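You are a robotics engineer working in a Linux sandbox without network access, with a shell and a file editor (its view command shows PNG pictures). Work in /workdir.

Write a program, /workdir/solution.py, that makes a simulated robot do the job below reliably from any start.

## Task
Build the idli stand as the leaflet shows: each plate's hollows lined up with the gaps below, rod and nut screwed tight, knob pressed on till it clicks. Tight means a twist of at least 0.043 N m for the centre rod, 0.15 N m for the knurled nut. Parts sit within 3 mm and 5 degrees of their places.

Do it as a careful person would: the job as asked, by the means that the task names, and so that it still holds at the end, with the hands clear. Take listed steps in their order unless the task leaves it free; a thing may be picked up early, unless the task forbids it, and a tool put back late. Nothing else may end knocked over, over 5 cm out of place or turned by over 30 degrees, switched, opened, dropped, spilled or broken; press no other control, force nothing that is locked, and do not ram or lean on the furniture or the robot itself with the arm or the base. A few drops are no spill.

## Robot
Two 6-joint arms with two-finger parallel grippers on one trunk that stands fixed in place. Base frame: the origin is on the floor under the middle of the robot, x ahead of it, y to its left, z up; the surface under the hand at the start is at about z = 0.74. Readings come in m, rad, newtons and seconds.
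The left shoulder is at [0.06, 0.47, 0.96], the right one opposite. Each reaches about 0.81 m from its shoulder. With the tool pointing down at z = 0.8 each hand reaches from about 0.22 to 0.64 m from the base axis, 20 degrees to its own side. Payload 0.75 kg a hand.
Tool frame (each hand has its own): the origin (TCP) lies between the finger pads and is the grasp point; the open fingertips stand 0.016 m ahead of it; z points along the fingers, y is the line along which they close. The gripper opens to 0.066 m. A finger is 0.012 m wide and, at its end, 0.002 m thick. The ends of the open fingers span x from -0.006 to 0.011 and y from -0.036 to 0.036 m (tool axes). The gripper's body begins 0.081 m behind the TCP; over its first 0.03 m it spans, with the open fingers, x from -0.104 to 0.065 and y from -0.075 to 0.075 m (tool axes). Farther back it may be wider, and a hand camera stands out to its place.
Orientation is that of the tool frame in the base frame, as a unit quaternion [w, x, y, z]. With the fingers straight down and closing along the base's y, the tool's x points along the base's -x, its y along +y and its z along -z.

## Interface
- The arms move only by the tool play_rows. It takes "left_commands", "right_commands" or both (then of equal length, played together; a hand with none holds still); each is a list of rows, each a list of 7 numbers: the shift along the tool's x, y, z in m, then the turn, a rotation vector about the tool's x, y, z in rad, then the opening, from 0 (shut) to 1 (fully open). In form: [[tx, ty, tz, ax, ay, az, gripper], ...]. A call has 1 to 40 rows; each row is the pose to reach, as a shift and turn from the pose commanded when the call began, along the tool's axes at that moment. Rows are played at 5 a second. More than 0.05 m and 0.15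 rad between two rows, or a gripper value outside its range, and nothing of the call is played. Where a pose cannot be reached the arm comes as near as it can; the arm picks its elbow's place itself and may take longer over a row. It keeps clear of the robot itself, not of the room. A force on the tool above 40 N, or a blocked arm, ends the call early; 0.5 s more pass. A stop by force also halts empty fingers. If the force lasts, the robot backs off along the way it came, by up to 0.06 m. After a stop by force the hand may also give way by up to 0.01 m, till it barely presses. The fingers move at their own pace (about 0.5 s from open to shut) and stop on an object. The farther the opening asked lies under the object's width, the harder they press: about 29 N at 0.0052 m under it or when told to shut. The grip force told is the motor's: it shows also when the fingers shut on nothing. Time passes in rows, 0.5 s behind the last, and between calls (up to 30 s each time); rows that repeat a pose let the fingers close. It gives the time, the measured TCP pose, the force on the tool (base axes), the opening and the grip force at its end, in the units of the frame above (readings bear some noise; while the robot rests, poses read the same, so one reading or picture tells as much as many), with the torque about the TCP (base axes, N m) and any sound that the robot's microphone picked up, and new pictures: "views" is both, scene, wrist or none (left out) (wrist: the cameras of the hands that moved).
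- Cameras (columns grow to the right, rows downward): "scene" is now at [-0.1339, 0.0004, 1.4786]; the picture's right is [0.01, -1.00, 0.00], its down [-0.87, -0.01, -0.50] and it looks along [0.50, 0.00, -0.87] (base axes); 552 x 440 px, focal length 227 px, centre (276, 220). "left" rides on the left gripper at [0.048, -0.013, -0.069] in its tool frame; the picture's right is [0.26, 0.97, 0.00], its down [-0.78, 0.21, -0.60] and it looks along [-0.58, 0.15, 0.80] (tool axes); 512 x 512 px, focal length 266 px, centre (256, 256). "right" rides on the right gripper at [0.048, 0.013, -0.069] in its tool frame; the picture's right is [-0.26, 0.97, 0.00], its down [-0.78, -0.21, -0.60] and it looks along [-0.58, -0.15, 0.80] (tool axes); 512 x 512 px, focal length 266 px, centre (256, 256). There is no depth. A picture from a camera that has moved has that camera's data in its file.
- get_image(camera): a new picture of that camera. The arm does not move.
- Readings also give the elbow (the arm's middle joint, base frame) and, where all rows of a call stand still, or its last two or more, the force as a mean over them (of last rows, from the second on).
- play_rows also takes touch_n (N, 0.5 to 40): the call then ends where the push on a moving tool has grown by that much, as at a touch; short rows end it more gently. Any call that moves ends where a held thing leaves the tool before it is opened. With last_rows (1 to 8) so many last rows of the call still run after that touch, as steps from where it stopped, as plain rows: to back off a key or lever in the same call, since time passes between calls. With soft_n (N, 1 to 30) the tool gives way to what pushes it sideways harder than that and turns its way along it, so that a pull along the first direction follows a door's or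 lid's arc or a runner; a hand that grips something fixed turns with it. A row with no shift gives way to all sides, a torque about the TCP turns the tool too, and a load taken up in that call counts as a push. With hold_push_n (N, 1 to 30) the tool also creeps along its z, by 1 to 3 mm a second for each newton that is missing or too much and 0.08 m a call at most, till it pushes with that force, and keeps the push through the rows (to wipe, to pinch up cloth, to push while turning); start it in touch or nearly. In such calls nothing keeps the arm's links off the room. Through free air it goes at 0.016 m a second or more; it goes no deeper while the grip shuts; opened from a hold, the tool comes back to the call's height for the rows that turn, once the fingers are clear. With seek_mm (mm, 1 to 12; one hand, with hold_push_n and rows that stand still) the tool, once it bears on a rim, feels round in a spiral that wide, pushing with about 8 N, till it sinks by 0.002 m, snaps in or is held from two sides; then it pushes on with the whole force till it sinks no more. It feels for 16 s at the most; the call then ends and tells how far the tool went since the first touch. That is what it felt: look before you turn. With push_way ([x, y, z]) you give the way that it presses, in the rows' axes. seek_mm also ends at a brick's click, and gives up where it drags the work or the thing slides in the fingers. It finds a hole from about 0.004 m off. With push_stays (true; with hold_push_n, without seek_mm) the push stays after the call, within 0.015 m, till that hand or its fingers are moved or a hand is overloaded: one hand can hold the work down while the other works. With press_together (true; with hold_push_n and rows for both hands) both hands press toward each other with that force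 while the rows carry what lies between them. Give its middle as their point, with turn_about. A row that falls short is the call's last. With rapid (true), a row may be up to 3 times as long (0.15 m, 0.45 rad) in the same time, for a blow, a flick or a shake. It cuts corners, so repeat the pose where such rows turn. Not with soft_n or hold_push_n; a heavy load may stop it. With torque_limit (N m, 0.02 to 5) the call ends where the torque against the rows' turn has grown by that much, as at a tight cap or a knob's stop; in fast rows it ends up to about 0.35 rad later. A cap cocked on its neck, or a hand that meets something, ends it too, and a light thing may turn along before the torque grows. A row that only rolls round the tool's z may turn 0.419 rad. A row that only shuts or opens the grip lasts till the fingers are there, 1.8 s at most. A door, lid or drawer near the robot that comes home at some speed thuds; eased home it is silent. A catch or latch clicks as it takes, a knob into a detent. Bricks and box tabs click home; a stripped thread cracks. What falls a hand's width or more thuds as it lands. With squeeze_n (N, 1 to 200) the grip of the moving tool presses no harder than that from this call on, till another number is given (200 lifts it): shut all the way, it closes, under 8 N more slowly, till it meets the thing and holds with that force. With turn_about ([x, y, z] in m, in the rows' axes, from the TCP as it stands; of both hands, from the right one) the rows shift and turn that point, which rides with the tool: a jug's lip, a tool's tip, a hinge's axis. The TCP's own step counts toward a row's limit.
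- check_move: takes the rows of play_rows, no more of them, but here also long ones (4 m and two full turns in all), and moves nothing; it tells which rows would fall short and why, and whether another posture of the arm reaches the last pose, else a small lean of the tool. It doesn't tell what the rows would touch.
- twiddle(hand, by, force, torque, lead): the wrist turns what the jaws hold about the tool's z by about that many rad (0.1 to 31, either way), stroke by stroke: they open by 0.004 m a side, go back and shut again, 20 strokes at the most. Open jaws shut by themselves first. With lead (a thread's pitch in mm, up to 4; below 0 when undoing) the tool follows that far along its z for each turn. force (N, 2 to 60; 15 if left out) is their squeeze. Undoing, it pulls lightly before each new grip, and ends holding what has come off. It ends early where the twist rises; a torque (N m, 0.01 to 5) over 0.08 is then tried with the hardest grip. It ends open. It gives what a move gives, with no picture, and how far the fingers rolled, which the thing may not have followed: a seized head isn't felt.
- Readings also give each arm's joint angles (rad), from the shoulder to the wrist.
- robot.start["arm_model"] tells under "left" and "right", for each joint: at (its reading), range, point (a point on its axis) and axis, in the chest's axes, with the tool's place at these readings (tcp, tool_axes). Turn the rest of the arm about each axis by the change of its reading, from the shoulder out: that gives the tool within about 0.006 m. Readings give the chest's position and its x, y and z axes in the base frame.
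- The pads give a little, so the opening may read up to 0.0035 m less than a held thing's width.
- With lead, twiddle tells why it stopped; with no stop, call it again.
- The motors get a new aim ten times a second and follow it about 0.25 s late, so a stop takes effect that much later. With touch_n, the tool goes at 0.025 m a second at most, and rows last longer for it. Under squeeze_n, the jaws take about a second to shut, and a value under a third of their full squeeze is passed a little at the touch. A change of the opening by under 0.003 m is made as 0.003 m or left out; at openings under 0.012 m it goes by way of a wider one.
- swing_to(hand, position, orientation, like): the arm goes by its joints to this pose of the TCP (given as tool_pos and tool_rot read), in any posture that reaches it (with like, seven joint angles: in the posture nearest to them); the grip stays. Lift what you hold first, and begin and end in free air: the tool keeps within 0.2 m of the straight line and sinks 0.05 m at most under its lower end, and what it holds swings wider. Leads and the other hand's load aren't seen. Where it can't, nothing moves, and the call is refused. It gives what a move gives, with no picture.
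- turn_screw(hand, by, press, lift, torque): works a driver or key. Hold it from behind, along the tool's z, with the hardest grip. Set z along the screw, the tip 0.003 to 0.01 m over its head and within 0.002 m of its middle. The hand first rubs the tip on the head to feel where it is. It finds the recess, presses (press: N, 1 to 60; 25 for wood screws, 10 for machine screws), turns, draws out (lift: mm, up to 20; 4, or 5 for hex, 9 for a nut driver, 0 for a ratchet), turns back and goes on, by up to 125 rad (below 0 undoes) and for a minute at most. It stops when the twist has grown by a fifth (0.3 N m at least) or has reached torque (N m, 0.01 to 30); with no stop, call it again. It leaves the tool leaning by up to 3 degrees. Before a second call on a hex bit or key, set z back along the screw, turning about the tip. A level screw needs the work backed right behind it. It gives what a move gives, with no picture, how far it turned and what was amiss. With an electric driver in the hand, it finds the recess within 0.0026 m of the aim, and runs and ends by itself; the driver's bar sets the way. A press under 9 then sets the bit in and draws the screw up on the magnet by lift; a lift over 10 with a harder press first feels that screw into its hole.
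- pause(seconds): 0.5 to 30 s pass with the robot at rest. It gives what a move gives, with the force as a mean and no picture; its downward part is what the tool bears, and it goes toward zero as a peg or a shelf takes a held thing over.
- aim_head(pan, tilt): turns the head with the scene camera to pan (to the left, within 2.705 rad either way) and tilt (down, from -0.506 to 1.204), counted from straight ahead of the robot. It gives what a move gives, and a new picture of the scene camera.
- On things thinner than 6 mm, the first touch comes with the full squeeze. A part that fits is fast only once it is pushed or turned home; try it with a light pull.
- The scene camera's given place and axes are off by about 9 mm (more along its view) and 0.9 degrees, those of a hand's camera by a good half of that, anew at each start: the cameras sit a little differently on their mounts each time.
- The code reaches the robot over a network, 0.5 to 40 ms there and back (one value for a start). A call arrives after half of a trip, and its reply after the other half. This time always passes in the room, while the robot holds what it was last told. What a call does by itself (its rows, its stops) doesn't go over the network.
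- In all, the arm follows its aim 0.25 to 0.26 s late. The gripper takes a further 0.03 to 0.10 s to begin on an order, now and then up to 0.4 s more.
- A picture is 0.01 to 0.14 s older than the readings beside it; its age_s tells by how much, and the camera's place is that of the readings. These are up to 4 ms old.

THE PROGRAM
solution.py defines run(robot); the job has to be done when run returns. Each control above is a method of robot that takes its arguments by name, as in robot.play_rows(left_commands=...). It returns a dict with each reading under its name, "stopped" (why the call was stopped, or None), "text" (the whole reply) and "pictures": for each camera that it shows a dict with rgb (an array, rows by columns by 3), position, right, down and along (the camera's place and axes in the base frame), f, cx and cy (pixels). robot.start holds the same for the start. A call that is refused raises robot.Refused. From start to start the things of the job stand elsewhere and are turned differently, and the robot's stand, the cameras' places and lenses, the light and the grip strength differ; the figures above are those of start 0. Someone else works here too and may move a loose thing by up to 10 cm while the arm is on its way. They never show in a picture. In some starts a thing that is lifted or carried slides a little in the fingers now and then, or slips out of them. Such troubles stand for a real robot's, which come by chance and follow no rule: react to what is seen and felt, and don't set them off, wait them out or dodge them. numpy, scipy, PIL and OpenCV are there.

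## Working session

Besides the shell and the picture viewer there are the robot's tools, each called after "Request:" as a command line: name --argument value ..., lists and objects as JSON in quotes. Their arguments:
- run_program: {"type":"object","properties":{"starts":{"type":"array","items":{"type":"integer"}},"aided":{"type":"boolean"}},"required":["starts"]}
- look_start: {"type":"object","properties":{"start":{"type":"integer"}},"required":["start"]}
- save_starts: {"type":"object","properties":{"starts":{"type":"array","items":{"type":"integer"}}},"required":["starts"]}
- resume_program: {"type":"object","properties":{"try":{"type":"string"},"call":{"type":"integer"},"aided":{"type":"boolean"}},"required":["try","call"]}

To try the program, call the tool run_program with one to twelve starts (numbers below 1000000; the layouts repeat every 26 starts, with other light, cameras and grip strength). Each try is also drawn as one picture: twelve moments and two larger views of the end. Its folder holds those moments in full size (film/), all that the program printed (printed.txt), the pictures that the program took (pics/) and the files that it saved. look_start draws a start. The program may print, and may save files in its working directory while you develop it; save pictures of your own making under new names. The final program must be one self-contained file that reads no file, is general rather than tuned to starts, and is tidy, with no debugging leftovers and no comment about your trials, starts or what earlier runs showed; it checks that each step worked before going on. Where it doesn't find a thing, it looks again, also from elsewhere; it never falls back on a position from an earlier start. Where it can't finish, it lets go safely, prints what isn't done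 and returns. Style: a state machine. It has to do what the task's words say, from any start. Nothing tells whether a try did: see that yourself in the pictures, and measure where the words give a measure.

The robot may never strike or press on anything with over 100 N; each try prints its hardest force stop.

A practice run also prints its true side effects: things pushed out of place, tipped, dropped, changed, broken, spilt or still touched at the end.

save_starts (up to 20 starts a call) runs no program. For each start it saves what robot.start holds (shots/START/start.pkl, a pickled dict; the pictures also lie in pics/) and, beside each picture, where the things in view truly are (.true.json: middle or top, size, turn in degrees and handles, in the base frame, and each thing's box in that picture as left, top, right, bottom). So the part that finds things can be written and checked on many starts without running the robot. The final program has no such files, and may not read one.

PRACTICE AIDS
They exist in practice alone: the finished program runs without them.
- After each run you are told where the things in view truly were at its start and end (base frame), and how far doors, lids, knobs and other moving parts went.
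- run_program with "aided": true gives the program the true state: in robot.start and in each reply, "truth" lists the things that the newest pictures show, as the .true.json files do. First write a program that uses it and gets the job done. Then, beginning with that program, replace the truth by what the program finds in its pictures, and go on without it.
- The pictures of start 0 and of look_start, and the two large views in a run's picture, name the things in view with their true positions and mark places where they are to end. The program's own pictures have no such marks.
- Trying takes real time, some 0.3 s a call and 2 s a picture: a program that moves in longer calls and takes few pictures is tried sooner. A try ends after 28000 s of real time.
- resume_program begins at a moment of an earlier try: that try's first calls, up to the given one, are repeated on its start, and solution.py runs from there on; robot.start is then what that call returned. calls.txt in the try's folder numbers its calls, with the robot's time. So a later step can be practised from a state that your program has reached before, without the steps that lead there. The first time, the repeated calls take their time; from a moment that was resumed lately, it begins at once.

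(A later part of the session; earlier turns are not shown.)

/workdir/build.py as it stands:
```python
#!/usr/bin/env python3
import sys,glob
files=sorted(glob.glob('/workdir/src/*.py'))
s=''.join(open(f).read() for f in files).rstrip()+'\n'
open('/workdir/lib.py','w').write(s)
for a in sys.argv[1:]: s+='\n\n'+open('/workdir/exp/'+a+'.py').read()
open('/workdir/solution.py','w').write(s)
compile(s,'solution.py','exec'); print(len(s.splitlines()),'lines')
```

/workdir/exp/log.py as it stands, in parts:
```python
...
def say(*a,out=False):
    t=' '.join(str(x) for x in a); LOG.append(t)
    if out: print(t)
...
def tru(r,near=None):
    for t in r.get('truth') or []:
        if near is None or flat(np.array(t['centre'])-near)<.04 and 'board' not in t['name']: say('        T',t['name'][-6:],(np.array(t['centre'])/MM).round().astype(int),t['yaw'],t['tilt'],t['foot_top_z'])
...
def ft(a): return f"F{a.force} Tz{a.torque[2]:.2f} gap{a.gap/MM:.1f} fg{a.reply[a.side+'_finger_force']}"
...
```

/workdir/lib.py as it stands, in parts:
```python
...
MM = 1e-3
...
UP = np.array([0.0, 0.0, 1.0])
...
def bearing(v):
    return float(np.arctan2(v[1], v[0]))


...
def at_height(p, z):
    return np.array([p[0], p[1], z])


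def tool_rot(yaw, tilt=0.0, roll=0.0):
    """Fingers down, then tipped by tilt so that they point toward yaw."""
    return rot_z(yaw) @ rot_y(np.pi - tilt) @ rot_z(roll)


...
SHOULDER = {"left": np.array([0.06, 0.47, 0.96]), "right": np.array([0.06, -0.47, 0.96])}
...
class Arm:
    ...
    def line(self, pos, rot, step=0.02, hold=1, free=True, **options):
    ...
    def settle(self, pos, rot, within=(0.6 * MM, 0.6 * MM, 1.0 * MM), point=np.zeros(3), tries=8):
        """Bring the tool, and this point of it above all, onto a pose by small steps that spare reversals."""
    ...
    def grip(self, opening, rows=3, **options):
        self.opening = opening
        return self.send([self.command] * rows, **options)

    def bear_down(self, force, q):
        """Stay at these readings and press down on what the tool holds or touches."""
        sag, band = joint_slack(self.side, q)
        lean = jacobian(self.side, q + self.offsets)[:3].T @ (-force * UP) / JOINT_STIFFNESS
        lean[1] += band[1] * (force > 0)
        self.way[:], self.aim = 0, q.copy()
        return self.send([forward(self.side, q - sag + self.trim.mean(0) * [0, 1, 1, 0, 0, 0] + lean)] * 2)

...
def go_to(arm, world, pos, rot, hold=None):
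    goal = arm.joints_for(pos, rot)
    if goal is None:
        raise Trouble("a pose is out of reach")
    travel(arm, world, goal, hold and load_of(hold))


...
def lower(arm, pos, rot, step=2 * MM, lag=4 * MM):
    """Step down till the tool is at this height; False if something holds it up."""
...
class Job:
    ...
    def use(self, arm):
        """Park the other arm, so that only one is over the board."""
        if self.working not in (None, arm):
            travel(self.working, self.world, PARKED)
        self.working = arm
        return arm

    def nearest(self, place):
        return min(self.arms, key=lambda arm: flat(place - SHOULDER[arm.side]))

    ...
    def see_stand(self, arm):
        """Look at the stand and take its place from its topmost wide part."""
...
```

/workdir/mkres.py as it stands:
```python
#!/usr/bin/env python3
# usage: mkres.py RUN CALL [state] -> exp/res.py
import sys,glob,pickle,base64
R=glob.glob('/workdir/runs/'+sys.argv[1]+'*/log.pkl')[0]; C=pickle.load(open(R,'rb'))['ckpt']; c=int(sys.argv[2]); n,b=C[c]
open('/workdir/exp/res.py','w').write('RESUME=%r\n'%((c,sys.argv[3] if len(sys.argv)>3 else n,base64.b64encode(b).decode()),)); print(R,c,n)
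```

```bash
cd /workdir && cat runs/032_start5/log.txt | cut -c1-200 | tail -90; ls runs/032_start5
```

```text
        T  plate [436  79 847] -81.0 0 [0.835, 0.859]
        T sleeve [435  79 923] -121.0 0 [0.915, 0.93]
        T  plate [435  79 819] 98.0 0 [0.807, 0.831]
        T  plate [435  80 875] -143.0 0 [0.863, 0.887]
        T washer [435  79 931] 20.0 0 [0.93, 0.932]
        T re rod [435  79 865] -94.0 0 [0.772, 0.957]
        T ed nut [435  79 945] -56.0 0 [0.939, 0.952]
    settle [-0.5 -0.  -0.8] 0.2deg
    grip 0 z963.8 F[-1.7  1.3  3.5] Tz0.02 gap26.3 fg23.5
    roll 5.49 -> 2.79 [436.1  78.7 962.3] F[ 0.3  1.1 13.7] Tz0.01 gap26.3 fg24.3
    grip 38 z962.5 F[ 1.5 -1.2  0.1] Tz-0.02 gap38.1 fg0.0
    roll -5.48 -> -2.68 [435.7  78.1 960.4] F[ 1.9 -3.3  0. ] Tz0.00 gap38.1 fg0.1
    settle [0.3 0.2 0.9] 0.2deg
    grip 0 z963.4 F[ 4.9 -5.7 -0.9] Tz0.03 gap26.6 fg23.9
    roll 5.48 -> 2.79 [436.1  78.7 961.6] F[ 6.9 -5.8 17.6] Tz-0.01 gap27.0 fg24.0
    grip 38 z961.7 F[ 4.7 -4.8  1.9] Tz0.00 gap37.7 fg0.1
    roll -5.47 -> -2.68 [435.7  78.5 963. ] F[-1.9  3.3 -1.7] Tz0.01 gap37.7 fg0.0
    settle [ 0.5  0.2 -0.1] 0.5deg
    grip 0 z963.0 F[-6.5  7.2 -0.4] Tz-0.04 gap26.3 fg23.7
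    roll 5.48 -> 2.79 [436.3  78.5 960.7] F[ 3.  -3.  13.9] Tz0.04 gap26.3 fg23.9
    grip 38 z960.9 F[ 1.6 -1.6  0.1] Tz-0.02 gap38.5 fg0.0
    roll -5.47 -> -2.68 [436.2  77.6 961.6] F[ 3.6 -6.   2.8] Tz0.03 gap38.5 fg0.2
    settle [-0.   0.3  0.9] 0.7deg
    grip 0 z961.0 F[ 5.4 -6.1  0.3] Tz-0.06 gap26.6 fg23.9
    roll 5.48 -> 2.79 [436.3  78.4 958.7] F[-7.2  8.2  5.9] Tz0.01 gap26.6 fg23.4
    grip 38 z959.0 F[-4.   4.2 -2.1] Tz-0.05 gap37.7 fg0.1
    roll -5.48 -> -2.68 [436.4  77.4 958.1] F[-5.3  5.3 -3. ] Tz-0.03 gap37.7 fg0.1
    settle [-0.2 -0.3 -0.4] 0.3deg
    grip 0 z961.3 F[ 7.6 -7.8 -0.4] Tz0.02 gap26.6 fg24.3
    roll 5.48 -> 2.79 [436.   78.7 959.8] F[-10.2   9.8   6.4] Tz-0.01 gap26.6 fg24.1
    grip 38 z959.3 F[ 7.3 -7.5  1.4] Tz0.04 gap37.7 fg0.1
    roll -5.48 -> -2.68 [436.9  77.5 961.1] F[ 7.3 -8.2  3.7] Tz0.00 gap37.7 fg0.0
    settle [-0.3 -0.5 -1. ] 0.5deg
    grip 0 z959.5 F[ 14.1 -15.2   3.2] Tz-0.03 gap26.6 fg24.2
    roll 5.48 -> 2.79 [435.8  78.7 956.9] F[-2.1  4.   9.7] Tz-0.01 gap26.3 fg24.0
    grip 38 z957.0 F[ 3.  -3.2  1.5] Tz-0.01 gap38.1 fg0.2
    roll -5.47 -> -2.68 [435.5  79.1 956.4] F[-5.7  7.4 -3.7] Tz-0.03 gap38.1 fg0.1
    settle [-0.1  0.3 -0.9] 0.5deg
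    grip 0 z959.6 F[ 4.7 -5.1 -0.5] Tz0.02 gap26.6 fg23.7
      >> stopped in row 14 (left hand): the torque grew by the amount asked; the commanded pose is now the measured one
    roll 5.49 -> 2.63 [435.9  78.5 955.8] F[-2.7  2.6  0.7] Tz-0.03 gap26.3 fg24.5
    roll 0.30 -> 2.90 [436.5  78.3 955.2] F[-6.8  6.7  8.6] Tz0.20 gap26.3 fg24.1
    grip 43 z955.2 F[ 4.6 -5.2  2.3] Tz-0.02 gap43.3 fg0.2
1321s call 742 INSPECT built 14
    pic 42 l
    stand plate [436.1  78.5 909.2] y8 m0.05
        T  plate [436  79 791] 38.0 0 [0.779, 0.803]
        T  plate [436  79 903] -82.0 0 [0.891, 0.915]
        T  plate [436  79 847] -82.0 0 [0.835, 0.859]
        T sleeve [435  79 922] -122.0 0 [0.915, 0.93]
        T  plate [435  79 819] 98.0 0 [0.807, 0.831]
        T  plate [435  79 875] -144.0 0 [0.863, 0.887]
        T washer [436  79 931] 19.0 0 [0.93, 0.932]
        T re rod [436  79 865] -94.0 0 [0.772, 0.957]
        T ed nut [436  79 938] -75.0 0 [0.932, 0.944]
1327s call 744 CHOOSE built 14
    plan right knob [ 551.8 -125.6  772.1] y-0 m0.41 pitch 0.78 cost 0.6 
1327s call 744 PICK built 14
    pic 43 r
    stand plate [436.3  78.8 908.9] y8 m0.37
        T  plate [436  79 791] 38.0 0 [0.779, 0.803]
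        T  plate [436  79 903] -82.0 0 [0.891, 0.915]
        T  plate [436  79 847] -82.0 0 [0.835, 0.859]
        T sleeve [435  79 922] -122.0 0 [0.915, 0.93]
        T  plate [435  79 819] 98.0 0 [0.807, 0.831]
        T  plate [435  79 875] -144.0 0 [0.863, 0.887]
        T washer [436  79 931] 19.0 0 [0.93, 0.932]
        T re rod [436  79 865] -94.0 0 [0.772, 0.957]
        T ed nut [436  79 938] -75.0 0 [0.932, 0.944]
    pic 44 r
    saw knob [ 551.6 -125.5  772.4] y-0 m0.35
    pic 45 r
    saw knob [ 552.  -125.4  771.7] y-0 m0.37
    settle [ 0.6 -0.6  0.3] 0.2deg
    settle [-0.2  0.2  0.4] 0.5deg
    grip 0 z784.0 F[-10.2  -4.3   3.7] Tz0.20 gap28.5 fg24.3
    pic 46 r
1365s call 758 THREAD built 14
    travel miss [-2.9  2.9 -9.5]
    pic 47 r
    hold [ 4.6 -0.1 12.4] by [-0.5 -0.1  0.2] [ 0.  -0.5  0. ] m0.53
    settle [-0.6 -0.1  0.3] 0.2deg
    lower z985.6 False [2.6 2.  2.4] F[ 3.5  5.1 11.8] Tz0.08 gap28.5 fg24.0
    lower z985.6 True [ 0.2  1.  -0.9] F[ 9.1 12.3 -1.3] Tz0.09 gap28.5 fg23.9
    pic 48 r
    lower z981.6 True [ 0.7  1.5 -1.9] F[0.7 1.7 4.5] Tz0.10 gap28.5 fg24.0
    lower z975.6 False [2.  2.2 3.8] F[ 4.9  4.6 11.2] Tz0.05 gap28.5 fg23.9
    grip 45 z979.9 F[5.4 6.5 2.8] Tz0.06 gap45.5 fg0.1
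1390s call 777 PRESS built 15
END built 15 calls 777 pics 49 clock 1390 cpu 64
calls.txt
film
film.png
log.pkl
log.txt
pics
printed.txt
solution.py
```

View /workdir/runs/032_start5/film.png

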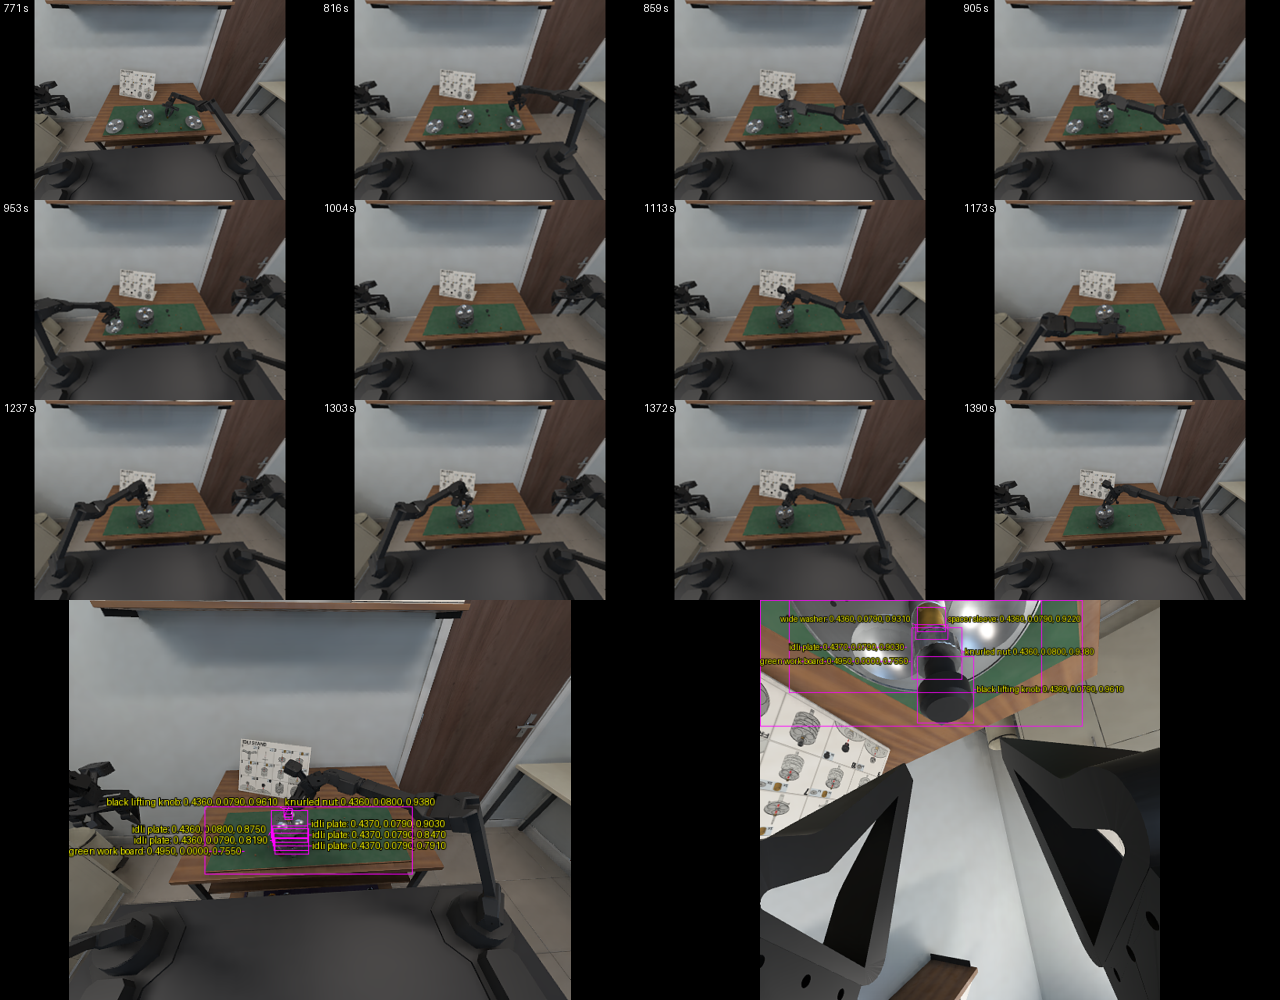

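```bash
cd /workdir && cat runs/032_start5/log.txt | grep -v "  T " | cut -c1-160 | head -230 | tail -120
```

```text
    lower z933.5 False [-0.5 -0.1  1.5] F[2.1 3.5 4.9] Tz-0.01 gap14.4 fg24.6
    grip 31 z934.5 F[-1.7 -2.1 -1.1] Tz-0.02 gap31.4 fg0.0
1069s call 588 INSPECT built 12
    pic 28 r
    stand plate [436.6  79.3 909.2] y9 m0.41
1071s call 590 CHOOSE built 12
    plan right washer [ 494.9 -135.4  762.9] y0 m0.78 pitch 0.65 cost 1.1 
1071s call 590 PICK built 12
    pic 29 r
    saw washer [ 495.1 -135.6  762.9] y0 m0.63
    pic 30 r
    saw washer [ 495.1 -135.6  762.9] y0 m0.66
    settle [-0.5 -0.5 -0.4] 0.5deg
    settle [-0.1 -0.5 -0.4] 0.5deg
    grip 0 z775.5 F[-4.1 -6.5  2.9] Tz0.18 gap20.4 fg24.2
    pic 31 r
1094s call 600 THREAD built 12
    pic 32 r
    hold [ 3.1  0.1 12. ] by [-1.1  0.1 -0.6] [ 0.  -1.6 -0. ] m0.41
    settle [ 0.2 -1.2 -1.9] 0.7deg
    lower z965.6 True [ 0.6  1.1 -2.4] F[2.  4.1 3.3] Tz-0.01 gap20.4 fg23.9
    lower z944.6 False [ 0.6  2.2 11.7] F[4.8 8.  7.7] Tz0.01 gap20.4 fg24.2
    lower z944.6 False [-0.3  1.   6.4] F[0.8 1.1 2.8] Tz-0.03 gap20.4 fg23.7
    lower z944.6 False [0.3 0.8 0.6] F[ 0.2 -0.3  3.8] Tz0.03 gap20.4 fg23.6
    lower z944.6 True [-1.   0.5 -0.3] F[-4.9 -6.7  1.1] Tz0.01 gap20.0 fg24.1
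    pic 33 r
    lower z946.6 True [-1.1  0.5 -2.3] F[-4.5 -6.6  1.1] Tz0.03 gap20.0 fg23.8
    lower z940.6 False [-1.1  0.6  3.6] F[-2.6 -3.9  3. ] Tz0.03 gap20.0 fg23.3
    grip 37 z943.6 F[-0.  -0.3 -0.2] Tz-0.02 gap37.0 fg0.1
1138s call 633 INSPECT built 13
    pic 34 r
    stand plate [436.4  78.9 909.1] y9 m0.43
1140s call 635 CHOOSE built 13
    plan left nut [338.4  -9.  759.6] y0 m0.71 pitch 0.52 cost 0.4 
1140s call 635 PICK built 13
    pic 35 l
    stand plate [436.   78.8 909.2] y9 m0.28
    pic 36 l
    saw nut [338.1  -9.8 759.4] y-0 m0.78
    pic 37 l
    saw nut [338.5  -9.4 759.6] y0 m0.62
    settle [0.9 0.  1. ] 0.2deg
    settle [0.1 0.2 0.4] 0.4deg
    grip 0 z772.0 F[ 0.5 -1.1  4.7] Tz0.01 gap27.0 fg24.1
    pic 38 l
1184s call 653 THREAD built 13
    pic 39 l
    hold [ 4.2  0.1 12.2] by [0.4 0.1 0. ] [0.  0.6 0. ] m0.40
    settle [ 0.4  0.3 -0.9] 0.4deg
    lower z973.1 True [ 0.3  0.1 -1.4] F[-1.5  1.7  2.3] Tz-0.02 gap27.0 fg23.6
    lower z967.1 True [ 0.4  0.  -0.3] F[ 0.4 -0.5  3.5] Tz-0.03 gap27.0 fg24.1
    pic 40 l
    lower z969.1 True [ 0.4  0.1 -2.6] F[ 0.4 -1.1  3.3] Tz-0.02 gap27.0 fg24.1
    lower z963.1 False [ 1.2 -0.5  2.1] F[-0.3 -0.1  7.7] Tz-0.04 gap27.0 fg24.1
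    grip 43 z965.7 F[ 2.1 -1.8 -0.1] Tz-0.02 gap42.9 fg0.1
1211s call 677 SCREW built 14
    pic 41 l
    stand plate [436.1  78.6 909.3] y9 m0.28
    settle [-0.5 -0.  -0.8] 0.2deg
    grip 0 z963.8 F[-1.7  1.3  3.5] Tz0.02 gap26.3 fg23.5
    roll 5.49 -> 2.79 [436.1  78.7 962.3] F[ 0.3  1.1 13.7] Tz0.01 gap26.3 fg24.3
    grip 38 z962.5 F[ 1.5 -1.2  0.1] Tz-0.02 gap38.1 fg0.0
    roll -5.48 -> -2.68 [435.7  78.1 960.4] F[ 1.9 -3.3  0. ] Tz0.00 gap38.1 fg0.1
    settle [0.3 0.2 0.9] 0.2deg
    grip 0 z963.4 F[ 4.9 -5.7 -0.9] Tz0.03 gap26.6 fg23.9
    roll 5.48 -> 2.79 [436.1  78.7 961.6] F[ 6.9 -5.8 17.6] Tz-0.01 gap27.0 fg24.0
    grip 38 z961.7 F[ 4.7 -4.8  1.9] Tz0.00 gap37.7 fg0.1
    roll -5.47 -> -2.68 [435.7  78.5 963. ] F[-1.9  3.3 -1.7] Tz0.01 gap37.7 fg0.0
    settle [ 0.5  0.2 -0.1] 0.5deg
    grip 0 z963.0 F[-6.5  7.2 -0.4] Tz-0.04 gap26.3 fg23.7
    roll 5.48 -> 2.79 [436.3  78.5 960.7] F[ 3.  -3.  13.9] Tz0.04 gap26.3 fg23.9
    grip 38 z960.9 F[ 1.6 -1.6  0.1] Tz-0.02 gap38.5 fg0.0
    roll -5.47 -> -2.68 [436.2  77.6 961.6] F[ 3.6 -6.   2.8] Tz0.03 gap38.5 fg0.2
    settle [-0.   0.3  0.9] 0.7deg
    grip 0 z961.0 F[ 5.4 -6.1  0.3] Tz-0.06 gap26.6 fg23.9
    roll 5.48 -> 2.79 [436.3  78.4 958.7] F[-7.2  8.2  5.9] Tz0.01 gap26.6 fg23.4
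    grip 38 z959.0 F[-4.   4.2 -2.1] Tz-0.05 gap37.7 fg0.1
    roll -5.48 -> -2.68 [436.4  77.4 958.1] F[-5.3  5.3 -3. ] Tz-0.03 gap37.7 fg0.1
    settle [-0.2 -0.3 -0.4] 0.3deg
    grip 0 z961.3 F[ 7.6 -7.8 -0.4] Tz0.02 gap26.6 fg24.3
    roll 5.48 -> 2.79 [436.   78.7 959.8] F[-10.2   9.8   6.4] Tz-0.01 gap26.6 fg24.1
    grip 38 z959.3 F[ 7.3 -7.5  1.4] Tz0.04 gap37.7 fg0.1
    roll -5.48 -> -2.68 [436.9  77.5 961.1] F[ 7.3 -8.2  3.7] Tz0.00 gap37.7 fg0.0
    settle [-0.3 -0.5 -1. ] 0.5deg
    grip 0 z959.5 F[ 14.1 -15.2   3.2] Tz-0.03 gap26.6 fg24.2
    roll 5.48 -> 2.79 [435.8  78.7 956.9] F[-2.1  4.   9.7] Tz-0.01 gap26.3 fg24.0
    grip 38 z957.0 F[ 3.  -3.2  1.5] Tz-0.01 gap38.1 fg0.2
    roll -5.47 -> -2.68 [435.5  79.1 956.4] F[-5.7  7.4 -3.7] Tz-0.03 gap38.1 fg0.1
    settle [-0.1  0.3 -0.9] 0.5deg
    grip 0 z959.6 F[ 4.7 -5.1 -0.5] Tz0.02 gap26.6 fg23.7
      >> stopped in row 14 (left hand): the torque grew by the amount asked; the commanded pose is now the measured one
    roll 5.49 -> 2.63 [435.9  78.5 955.8] F[-2.7  2.6  0.7] Tz-0.03 gap26.3 fg24.5
    roll 0.30 -> 2.90 [436.5  78.3 955.2] F[-6.8  6.7  8.6] Tz0.20 gap26.3 fg24.1
    grip 43 z955.2 F[ 4.6 -5.2  2.3] Tz-0.02 gap43.3 fg0.2
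1321s call 742 INSPECT built 14
    pic 42 l
    stand plate [436.1  78.5 909.2] y8 m0.05
1327s call 744 CHOOSE built 14
    plan right knob [ 551.8 -125.6  772.1] y-0 m0.41 pitch 0.78 cost 0.6 
1327s call 744 PICK built 14
    pic 43 r
    stand plate [436.3  78.8 908.9] y8 m0.37
    pic 44 r
    saw knob [ 551.6 -125.5  772.4] y-0 m0.35
    pic 45 r
    saw knob [ 552.  -125.4  771.7] y-0 m0.37
    settle [ 0.6 -0.6  0.3] 0.2deg
    settle [-0.2  0.2  0.4] 0.5deg
    grip 0 z784.0 F[-10.2  -4.3   3.7] Tz0.20 gap28.5 fg24.3
    pic 46 r
1365s call 758 THREAD built 14
    travel miss [-2.9  2.9 -9.5]
    pic 47 r
    hold [ 4.6 -0.1 12.4] by [-0.5 -0.1  0.2] [ 0.  -0.5  0. ] m0.53
    settle [-0.6 -0.1  0.3] 0.2deg
    lower z985.6 False [2.6 2.  2.4] F[ 3.5  5.1 11.8] Tz0.08 gap28.5 fg24.0
    lower z985.6 True [ 0.2  1.  -0.9] F[ 9.1 12.3 -1.3] Tz0.09 gap28.5 fg23.9
    pic 48 r
    lower z981.6 True [ 0.7  1.5 -1.9] F[0.7 1.7 4.5] Tz0.10 gap28.5 fg24.0
    lower z975.6 False [2.  2.2 3.8] F[ 4.9  4.6 11.2] Tz0.05 gap28.5 fg23.9
```

```bash
cd /workdir && cat > exp/e1.py <<'EOF'
def PREP(j):
    world=j.world; j.state_name='x'
    knob=world.built[-1]
    arm=j.use(j.nearest(knob.pos))
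    j.see_stand(arm)
    rot=tool_rot(bearing(knob.pos-SHOULDER[arm.side]))
    tip=np.array([0.0035,0,0.016])
    pos=at_height(knob.pos,0.975)-rot@tip
    go_to(arm,world,pos+20*MM*UP,rot)
    arm.grip(0)
    arm.line(pos+6*MM*UP,rot,step=.008)
    arm.settle(pos+4*MM*UP,rot)
    lower(arm,pos-6*MM*UP,rot,lag=2*MM)
    q=arm.q.copy()
    for f in (5,10,14,18,22,26,30,34):
        r=arm.bear_down(f,q)
        say('push',f,(arm.pos-pos)/MM,ft(arm),[k for k in r if not k.startswith(('left','right'))],out=True)
        tru(r,knob.pos) if 0 else None
        if 'lick' in r['text']: say(r['text'],out=True); say({k:v for k,v in r.items() if 'lick' in str(v) and k!='text'},out=True); break
    r=arm.bear_down(0,q)
    arm.line(pos+20*MM*UP,rot,step=.008)
    j.see_stand(arm)
    raise Halt
EOF
./mkres.py 032 777 && ./build.py log v res e1
```

```text
/workdir/runs/032_start5/log.pkl 777 press
1769 lines
```

Request:
resume_program --try "032_start5" --call 777 --aided true

```text
start 5: the program ran to its end; ended at 1402 s after 3 calls; force stops 0; side effects: none; picture: runs/033_start5/film.png
truly, at the start (base frame, m): three-legged stand foot middle [0.522, 0.0, 0.766], turned -90.0 degrees; idli plate middle [0.581, 0.35, 0.764], turned -80.0 degrees; spacer sleeve middle [0.34, 0.187, 0.759], turned 167.0 degrees; idli plate middle [0.409, 0.345, 0.764], turned -15.0 degrees; spacer sleeve middle [0.444, -0.112, 0.759], turned -3.0 degrees; idli plate middle [0.57, 0.175, 0.764], turned -50.0 degrees; spacer sleeve middle [0.354, -0.219, 0.759], turned -42.0 degrees; idli plate middle [0.631, -0.293, 0.764], turned 26.0 degrees; spacer sleeve middle [0.45, -0.182, 0.759], turned -5.0 degrees; idli plate middle [0.409, -0.345, 0.764], turned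 -65.0 degrees; spacer sleeve middle [0.407, -0.041, 0.759], turned -14.0 degrees; wide washer middle [0.495, -0.135, 0.763], turned -90.0 degrees; centre rod middle [0.395, 0.125, 0.845], turned -90.0 degrees; knurled nut middle [0.338, -0.009, 0.758], turned -13.0 degrees; black lifting knob middle [0.552, -0.125, 0.765], turned -114.0 degrees; green work board middle [0.495, 0.0, 0.755], turned -90.0 degrees
truly, at the end (base frame, m): idli plate middle [0.437, 0.079, 0.791], turned 38.0 degrees; idli plate middle [0.437, 0.079, 0.903], turned -81.0 degrees; idli plate middle [0.437, 0.079, 0.847], turned -81.0 degrees; spacer sleeve middle [0.436, 0.079, 0.922], turned -122.0 degrees; idli plate middle [0.436, 0.079, 0.819], turned 98.0 degrees; idli plate middle [0.436, 0.08, 0.875], turned -144.0 degrees; knurled nut middle [0.436, 0.08, 0.938], turned -75.0 degrees; black lifting knob middle [0.436, 0.079, 0.961], turned -149.0 degrees; green work board middle [0.495, 0.0, 0.755], turned -90.0 degrees
Traceback (most recent call last):
  File "solution.py", line 1732, in run
    G.get('PREP',lambda j:None)(j)
    ~~~~~~~~~~~~~~~~~~~~~~~~~~~^^^
  File "solution.py", line 1755, in PREP
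    go_to(arm,world,pos+20*MM*UP,rot)
    ~~~~~^^^^^^^^^^^^^^^^^^^^^^^^^^^^
  File "solution.py", line 1299, in go_to
    raise Trouble("a pose is out of reach")
<run_path>.Trouble: a pose is out of reach

END built 15 calls 780 pics 1 clock 1402 cpu 1
```

```bash
cd /workdir && sed -i 's/rot=tool_rot(bearing(knob.pos-SHOULDER\[arm.side\]))/rot=tool_rot(bearing(knob.pos-SHOULDER[arm.side]),0.3)/' exp/e1.py && ./build.py log v res e1
```

```text
1769 lines
```

Request:
resume_program --try "032_start5" --call 777 --aided true

```text
start 5: the program ran to its end; ended at 1422 s after 23 calls; force stops 1, the hardest at 45 N; side effects: none; picture: runs/034_start5/film.png
truly, at the start (base frame, m): three-legged stand foot middle [0.522, 0.0, 0.766], turned -90.0 degrees; idli plate middle [0.581, 0.35, 0.764], turned -80.0 degrees; spacer sleeve middle [0.34, 0.187, 0.759], turned 167.0 degrees; idli plate middle [0.409, 0.345, 0.764], turned -15.0 degrees; spacer sleeve middle [0.444, -0.112, 0.759], turned -3.0 degrees; idli plate middle [0.57, 0.175, 0.764], turned -50.0 degrees; spacer sleeve middle [0.354, -0.219, 0.759], turned -42.0 degrees; idli plate middle [0.631, -0.293, 0.764], turned 26.0 degrees; spacer sleeve middle [0.45, -0.182, 0.759], turned -5.0 degrees; idli plate middle [0.409, -0.345, 0.764], turned -65.0 degrees; spacer sleeve middle [0.407, -0.041, 0.759], turned -14.0 degrees; wide washer middle [0.495, -0.135, 0.763], turned -90.0 degrees; centre rod middle [0.395, 0.125, 0.845], turned -90.0 degrees; knurled nut middle [0.338, -0.009, 0.758], turned -13.0 degrees; black lifting knob middle [0.552, -0.125, 0.765], turned -114.0 degrees; green work board middle [0.495, 0.0, 0.755], turned -90.0 degrees
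truly, at the end (base frame, m): idli plate middle [0.436, 0.079, 0.791], turned 38.0 degrees; idli plate middle [0.436, 0.08, 0.903], turned -81.0 degrees; idli plate middle [0.436, 0.08, 0.847], turned -81.0 degrees; spacer sleeve middle [0.436, 0.08, 0.922], turned -122.0 degrees; idli plate middle [0.436, 0.08, 0.819], turned 98.0 degrees; idli plate middle [0.436, 0.08, 0.875], turned -144.0 degrees; knurled nut middle [0.436, 0.08, 0.938], turned -75.0 degrees; black lifting knob middle [0.436, 0.08, 0.96], turned -148.0 degrees; green work board middle [0.495, 0.0, 0.755], turned -90.0 degrees
push 5 [0.9 0.9 1.1] F[-4.9  4.8  5.9] Tz0.02 gap0.0 fg17.5 ['stopped', 'text', 'clock', 'chest position', 'chest axes', 'head pan, tilt', 'truth', 'pictures']
push 10 [0.1 1.4 0.4] F[-1.5  1.7 12.7] Tz0.00 gap0.0 fg16.7 ['stopped', 'text', 'clock', 'chest position', 'chest axes', 'head pan, tilt', 'truth', 'pictures']
push 14 [ 0.2  2.2 -0.3] F[-2.2  3.1 14.5] Tz0.01 gap0.0 fg17.0 ['stopped', 'text', 'clock', 'chest position', 'chest axes', 'head pan, tilt', 'heard', 'truth', 'pictures']
push 18 [ 0.2  2.2 -0.4] F[ 2.8 -2.8 21.6] Tz-0.03 gap0.0 fg17.2 ['stopped', 'text', 'clock', 'chest position', 'chest axes', 'head pan, tilt', 'truth', 'pictures']
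push 22 [ 0.2  2.3 -0.4] F[ 2.  -1.4 25.1] Tz0.02 gap0.0 fg17.5 ['stopped', 'text', 'clock', 'chest position', 'chest axes', 'head pan, tilt', 'truth', 'pictures']
push 26 [-0.5  3.2 -0.4] F[-1.9  1.5 27.6] Tz0.01 gap0.0 fg17.4 ['stopped', 'text', 'clock', 'chest position', 'chest axes', 'head pan, tilt', 'truth', 'pictures']
push 30 [-0.5  3.3 -0.4] F[ 2.8 -2.6 34.2] Tz0.01 gap0.0 fg17.7 ['stopped', 'text', 'clock', 'chest position', 'chest axes', 'head pan, tilt', 'truth', 'pictures']
push 34 [0.3 4.  0.4] F[-1.7  1.7 -1.4] Tz0.01 gap0.0 fg0.1 ['stopped', 'text', 'clock', 'chest position', 'chest axes', 'head pan, tilt', 'stops so far', 'stopped in row 2 (left hand)', 'truth', 'pictures']
END built 15 calls 800 pics 2 clock 1422 cpu 1
```

```bash
cd /workdir && cat runs/034_start5/log.txt | cut -c1-260 | grep -v plate; cat runs/034_start5/calls.txt | tail -12 | cut -c1-200; grep -h -i "heard" runs/*/log.txt runs/*/printed.txt | cut -c1-200 | sort | uniq -c | sort -rn | head
```

```text
    pic 0 l
        T sleeve [436  79 922] -122.0 0 [0.915, 0.93]
        T washer [436  79 931] 19.0 0 [0.93, 0.932]
        T re rod [436  80 865] -94.0 0 [0.772, 0.957]
        T ed nut [436  80 938] -75.0 0 [0.932, 0.944]
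        T g knob [436  79 961] -149.0 0 [0.948, 0.975]
    grip 0 z1010.0 F[ 0.5 -0.7  3.1] Tz0.00 gap0.0 fg17.1
    settle [-0.5  0.1  0.1] 0.2deg
    lower z985.3 False [1.7 0.2 7.4] F[ 4.6 -5.  12.7] Tz0.00 gap0.0 fg17.3
push 5 [0.9 0.9 1.1] F[-4.9  4.8  5.9] Tz0.02 gap0.0 fg17.5 ['stopped', 'text', 'clock', 'chest position', 'chest axes', 'head pan, tilt', 'truth', 'pictures']
push 10 [0.1 1.4 0.4] F[-1.5  1.7 12.7] Tz0.00 gap0.0 fg16.7 ['stopped', 'text', 'clock', 'chest position', 'chest axes', 'head pan, tilt', 'truth', 'pictures']
      >> heard: snap
push 14 [ 0.2  2.2 -0.3] F[-2.2  3.1 14.5] Tz0.01 gap0.0 fg17.0 ['stopped', 'text', 'clock', 'chest position', 'chest axes', 'head pan, tilt', 'heard', 'truth', 'pictures']
push 18 [ 0.2  2.2 -0.4] F[ 2.8 -2.8 21.6] Tz-0.03 gap0.0 fg17.2 ['stopped', 'text', 'clock', 'chest position', 'chest axes', 'head pan, tilt', 'truth', 'pictures']
push 22 [ 0.2  2.3 -0.4] F[ 2.  -1.4 25.1] Tz0.02 gap0.0 fg17.5 ['stopped', 'text', 'clock', 'chest position', 'chest axes', 'head pan, tilt', 'truth', 'pictures']
push 26 [-0.5  3.2 -0.4] F[-1.9  1.5 27.6] Tz0.01 gap0.0 fg17.4 ['stopped', 'text', 'clock', 'chest position', 'chest axes', 'head pan, tilt', 'truth', 'pictures']
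push 30 [-0.5  3.3 -0.4] F[ 2.8 -2.6 34.2] Tz0.01 gap0.0 fg17.7 ['stopped', 'text', 'clock', 'chest position', 'chest axes', 'head pan, tilt', 'truth', 'pictures']
      >> stops so far: 1, the hardest at 45 N / stopped in row 2 (left hand): the force on the tool passed its limit at 45 N (the readings are from after the stop); the commanded pose is now the measured one
      >> stops so far: 1, the hardest at 45 N
push 34 [0.3 4.  0.4] F[-1.7  1.7 -1.4] Tz0.01 gap0.0 fg0.1 ['stopped', 'text', 'clock', 'chest position', 'chest axes', 'head pan, tilt', 'stops so far', 'stopped in row 2 (left hand)', 'truth', 'pictures']
      >> stops so far: 1, the hardest at 45 N
      >> stops so far: 1, the hardest at 45 N
      >> stops so far: 1, the hardest at 45 N
      >> stops so far: 1, the hardest at 45 N
    pic 1 l
        T sleeve [436  80 922] -122.0 0 [0.915, 0.93]
        T washer [436  79 931] 19.0 0 [0.93, 0.932]
        T re rod [436  80 865] -94.0 0 [0.772, 0.957]
        T ed nut [436  80 938] -75.0 0 [0.932, 0.944]
        T g knob [436  80 960] -148.0 0 [0.946, 0.973]
END built 15 calls 800 pics 2 clock 1422 cpu 1
789 1411.5 s play_rows
790 1412.4 s play_rows
791 1413.4 s play_rows
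792 1414.3 s play_rows
793 1415.2 s play_rows
794 1416.1 s play_rows
795 1417.1 s play_rows
796 1417.8 s swing_to
797 1418.7 s play_rows
798 1420.0 s play_rows
799 1421.5 s play_rows
800 1422.2 s play_rows
      2 push 14 [ 0.2  2.2 -0.3] F[-2.2  3.1 14.5] Tz0.01 gap0.0 fg17.0 ['stopped', 'text', 'clock', 'chest position', 'chest axes', 'head pan, tilt', 'heard', 'truth', 'pictures']
      1       >> heard: snap
```

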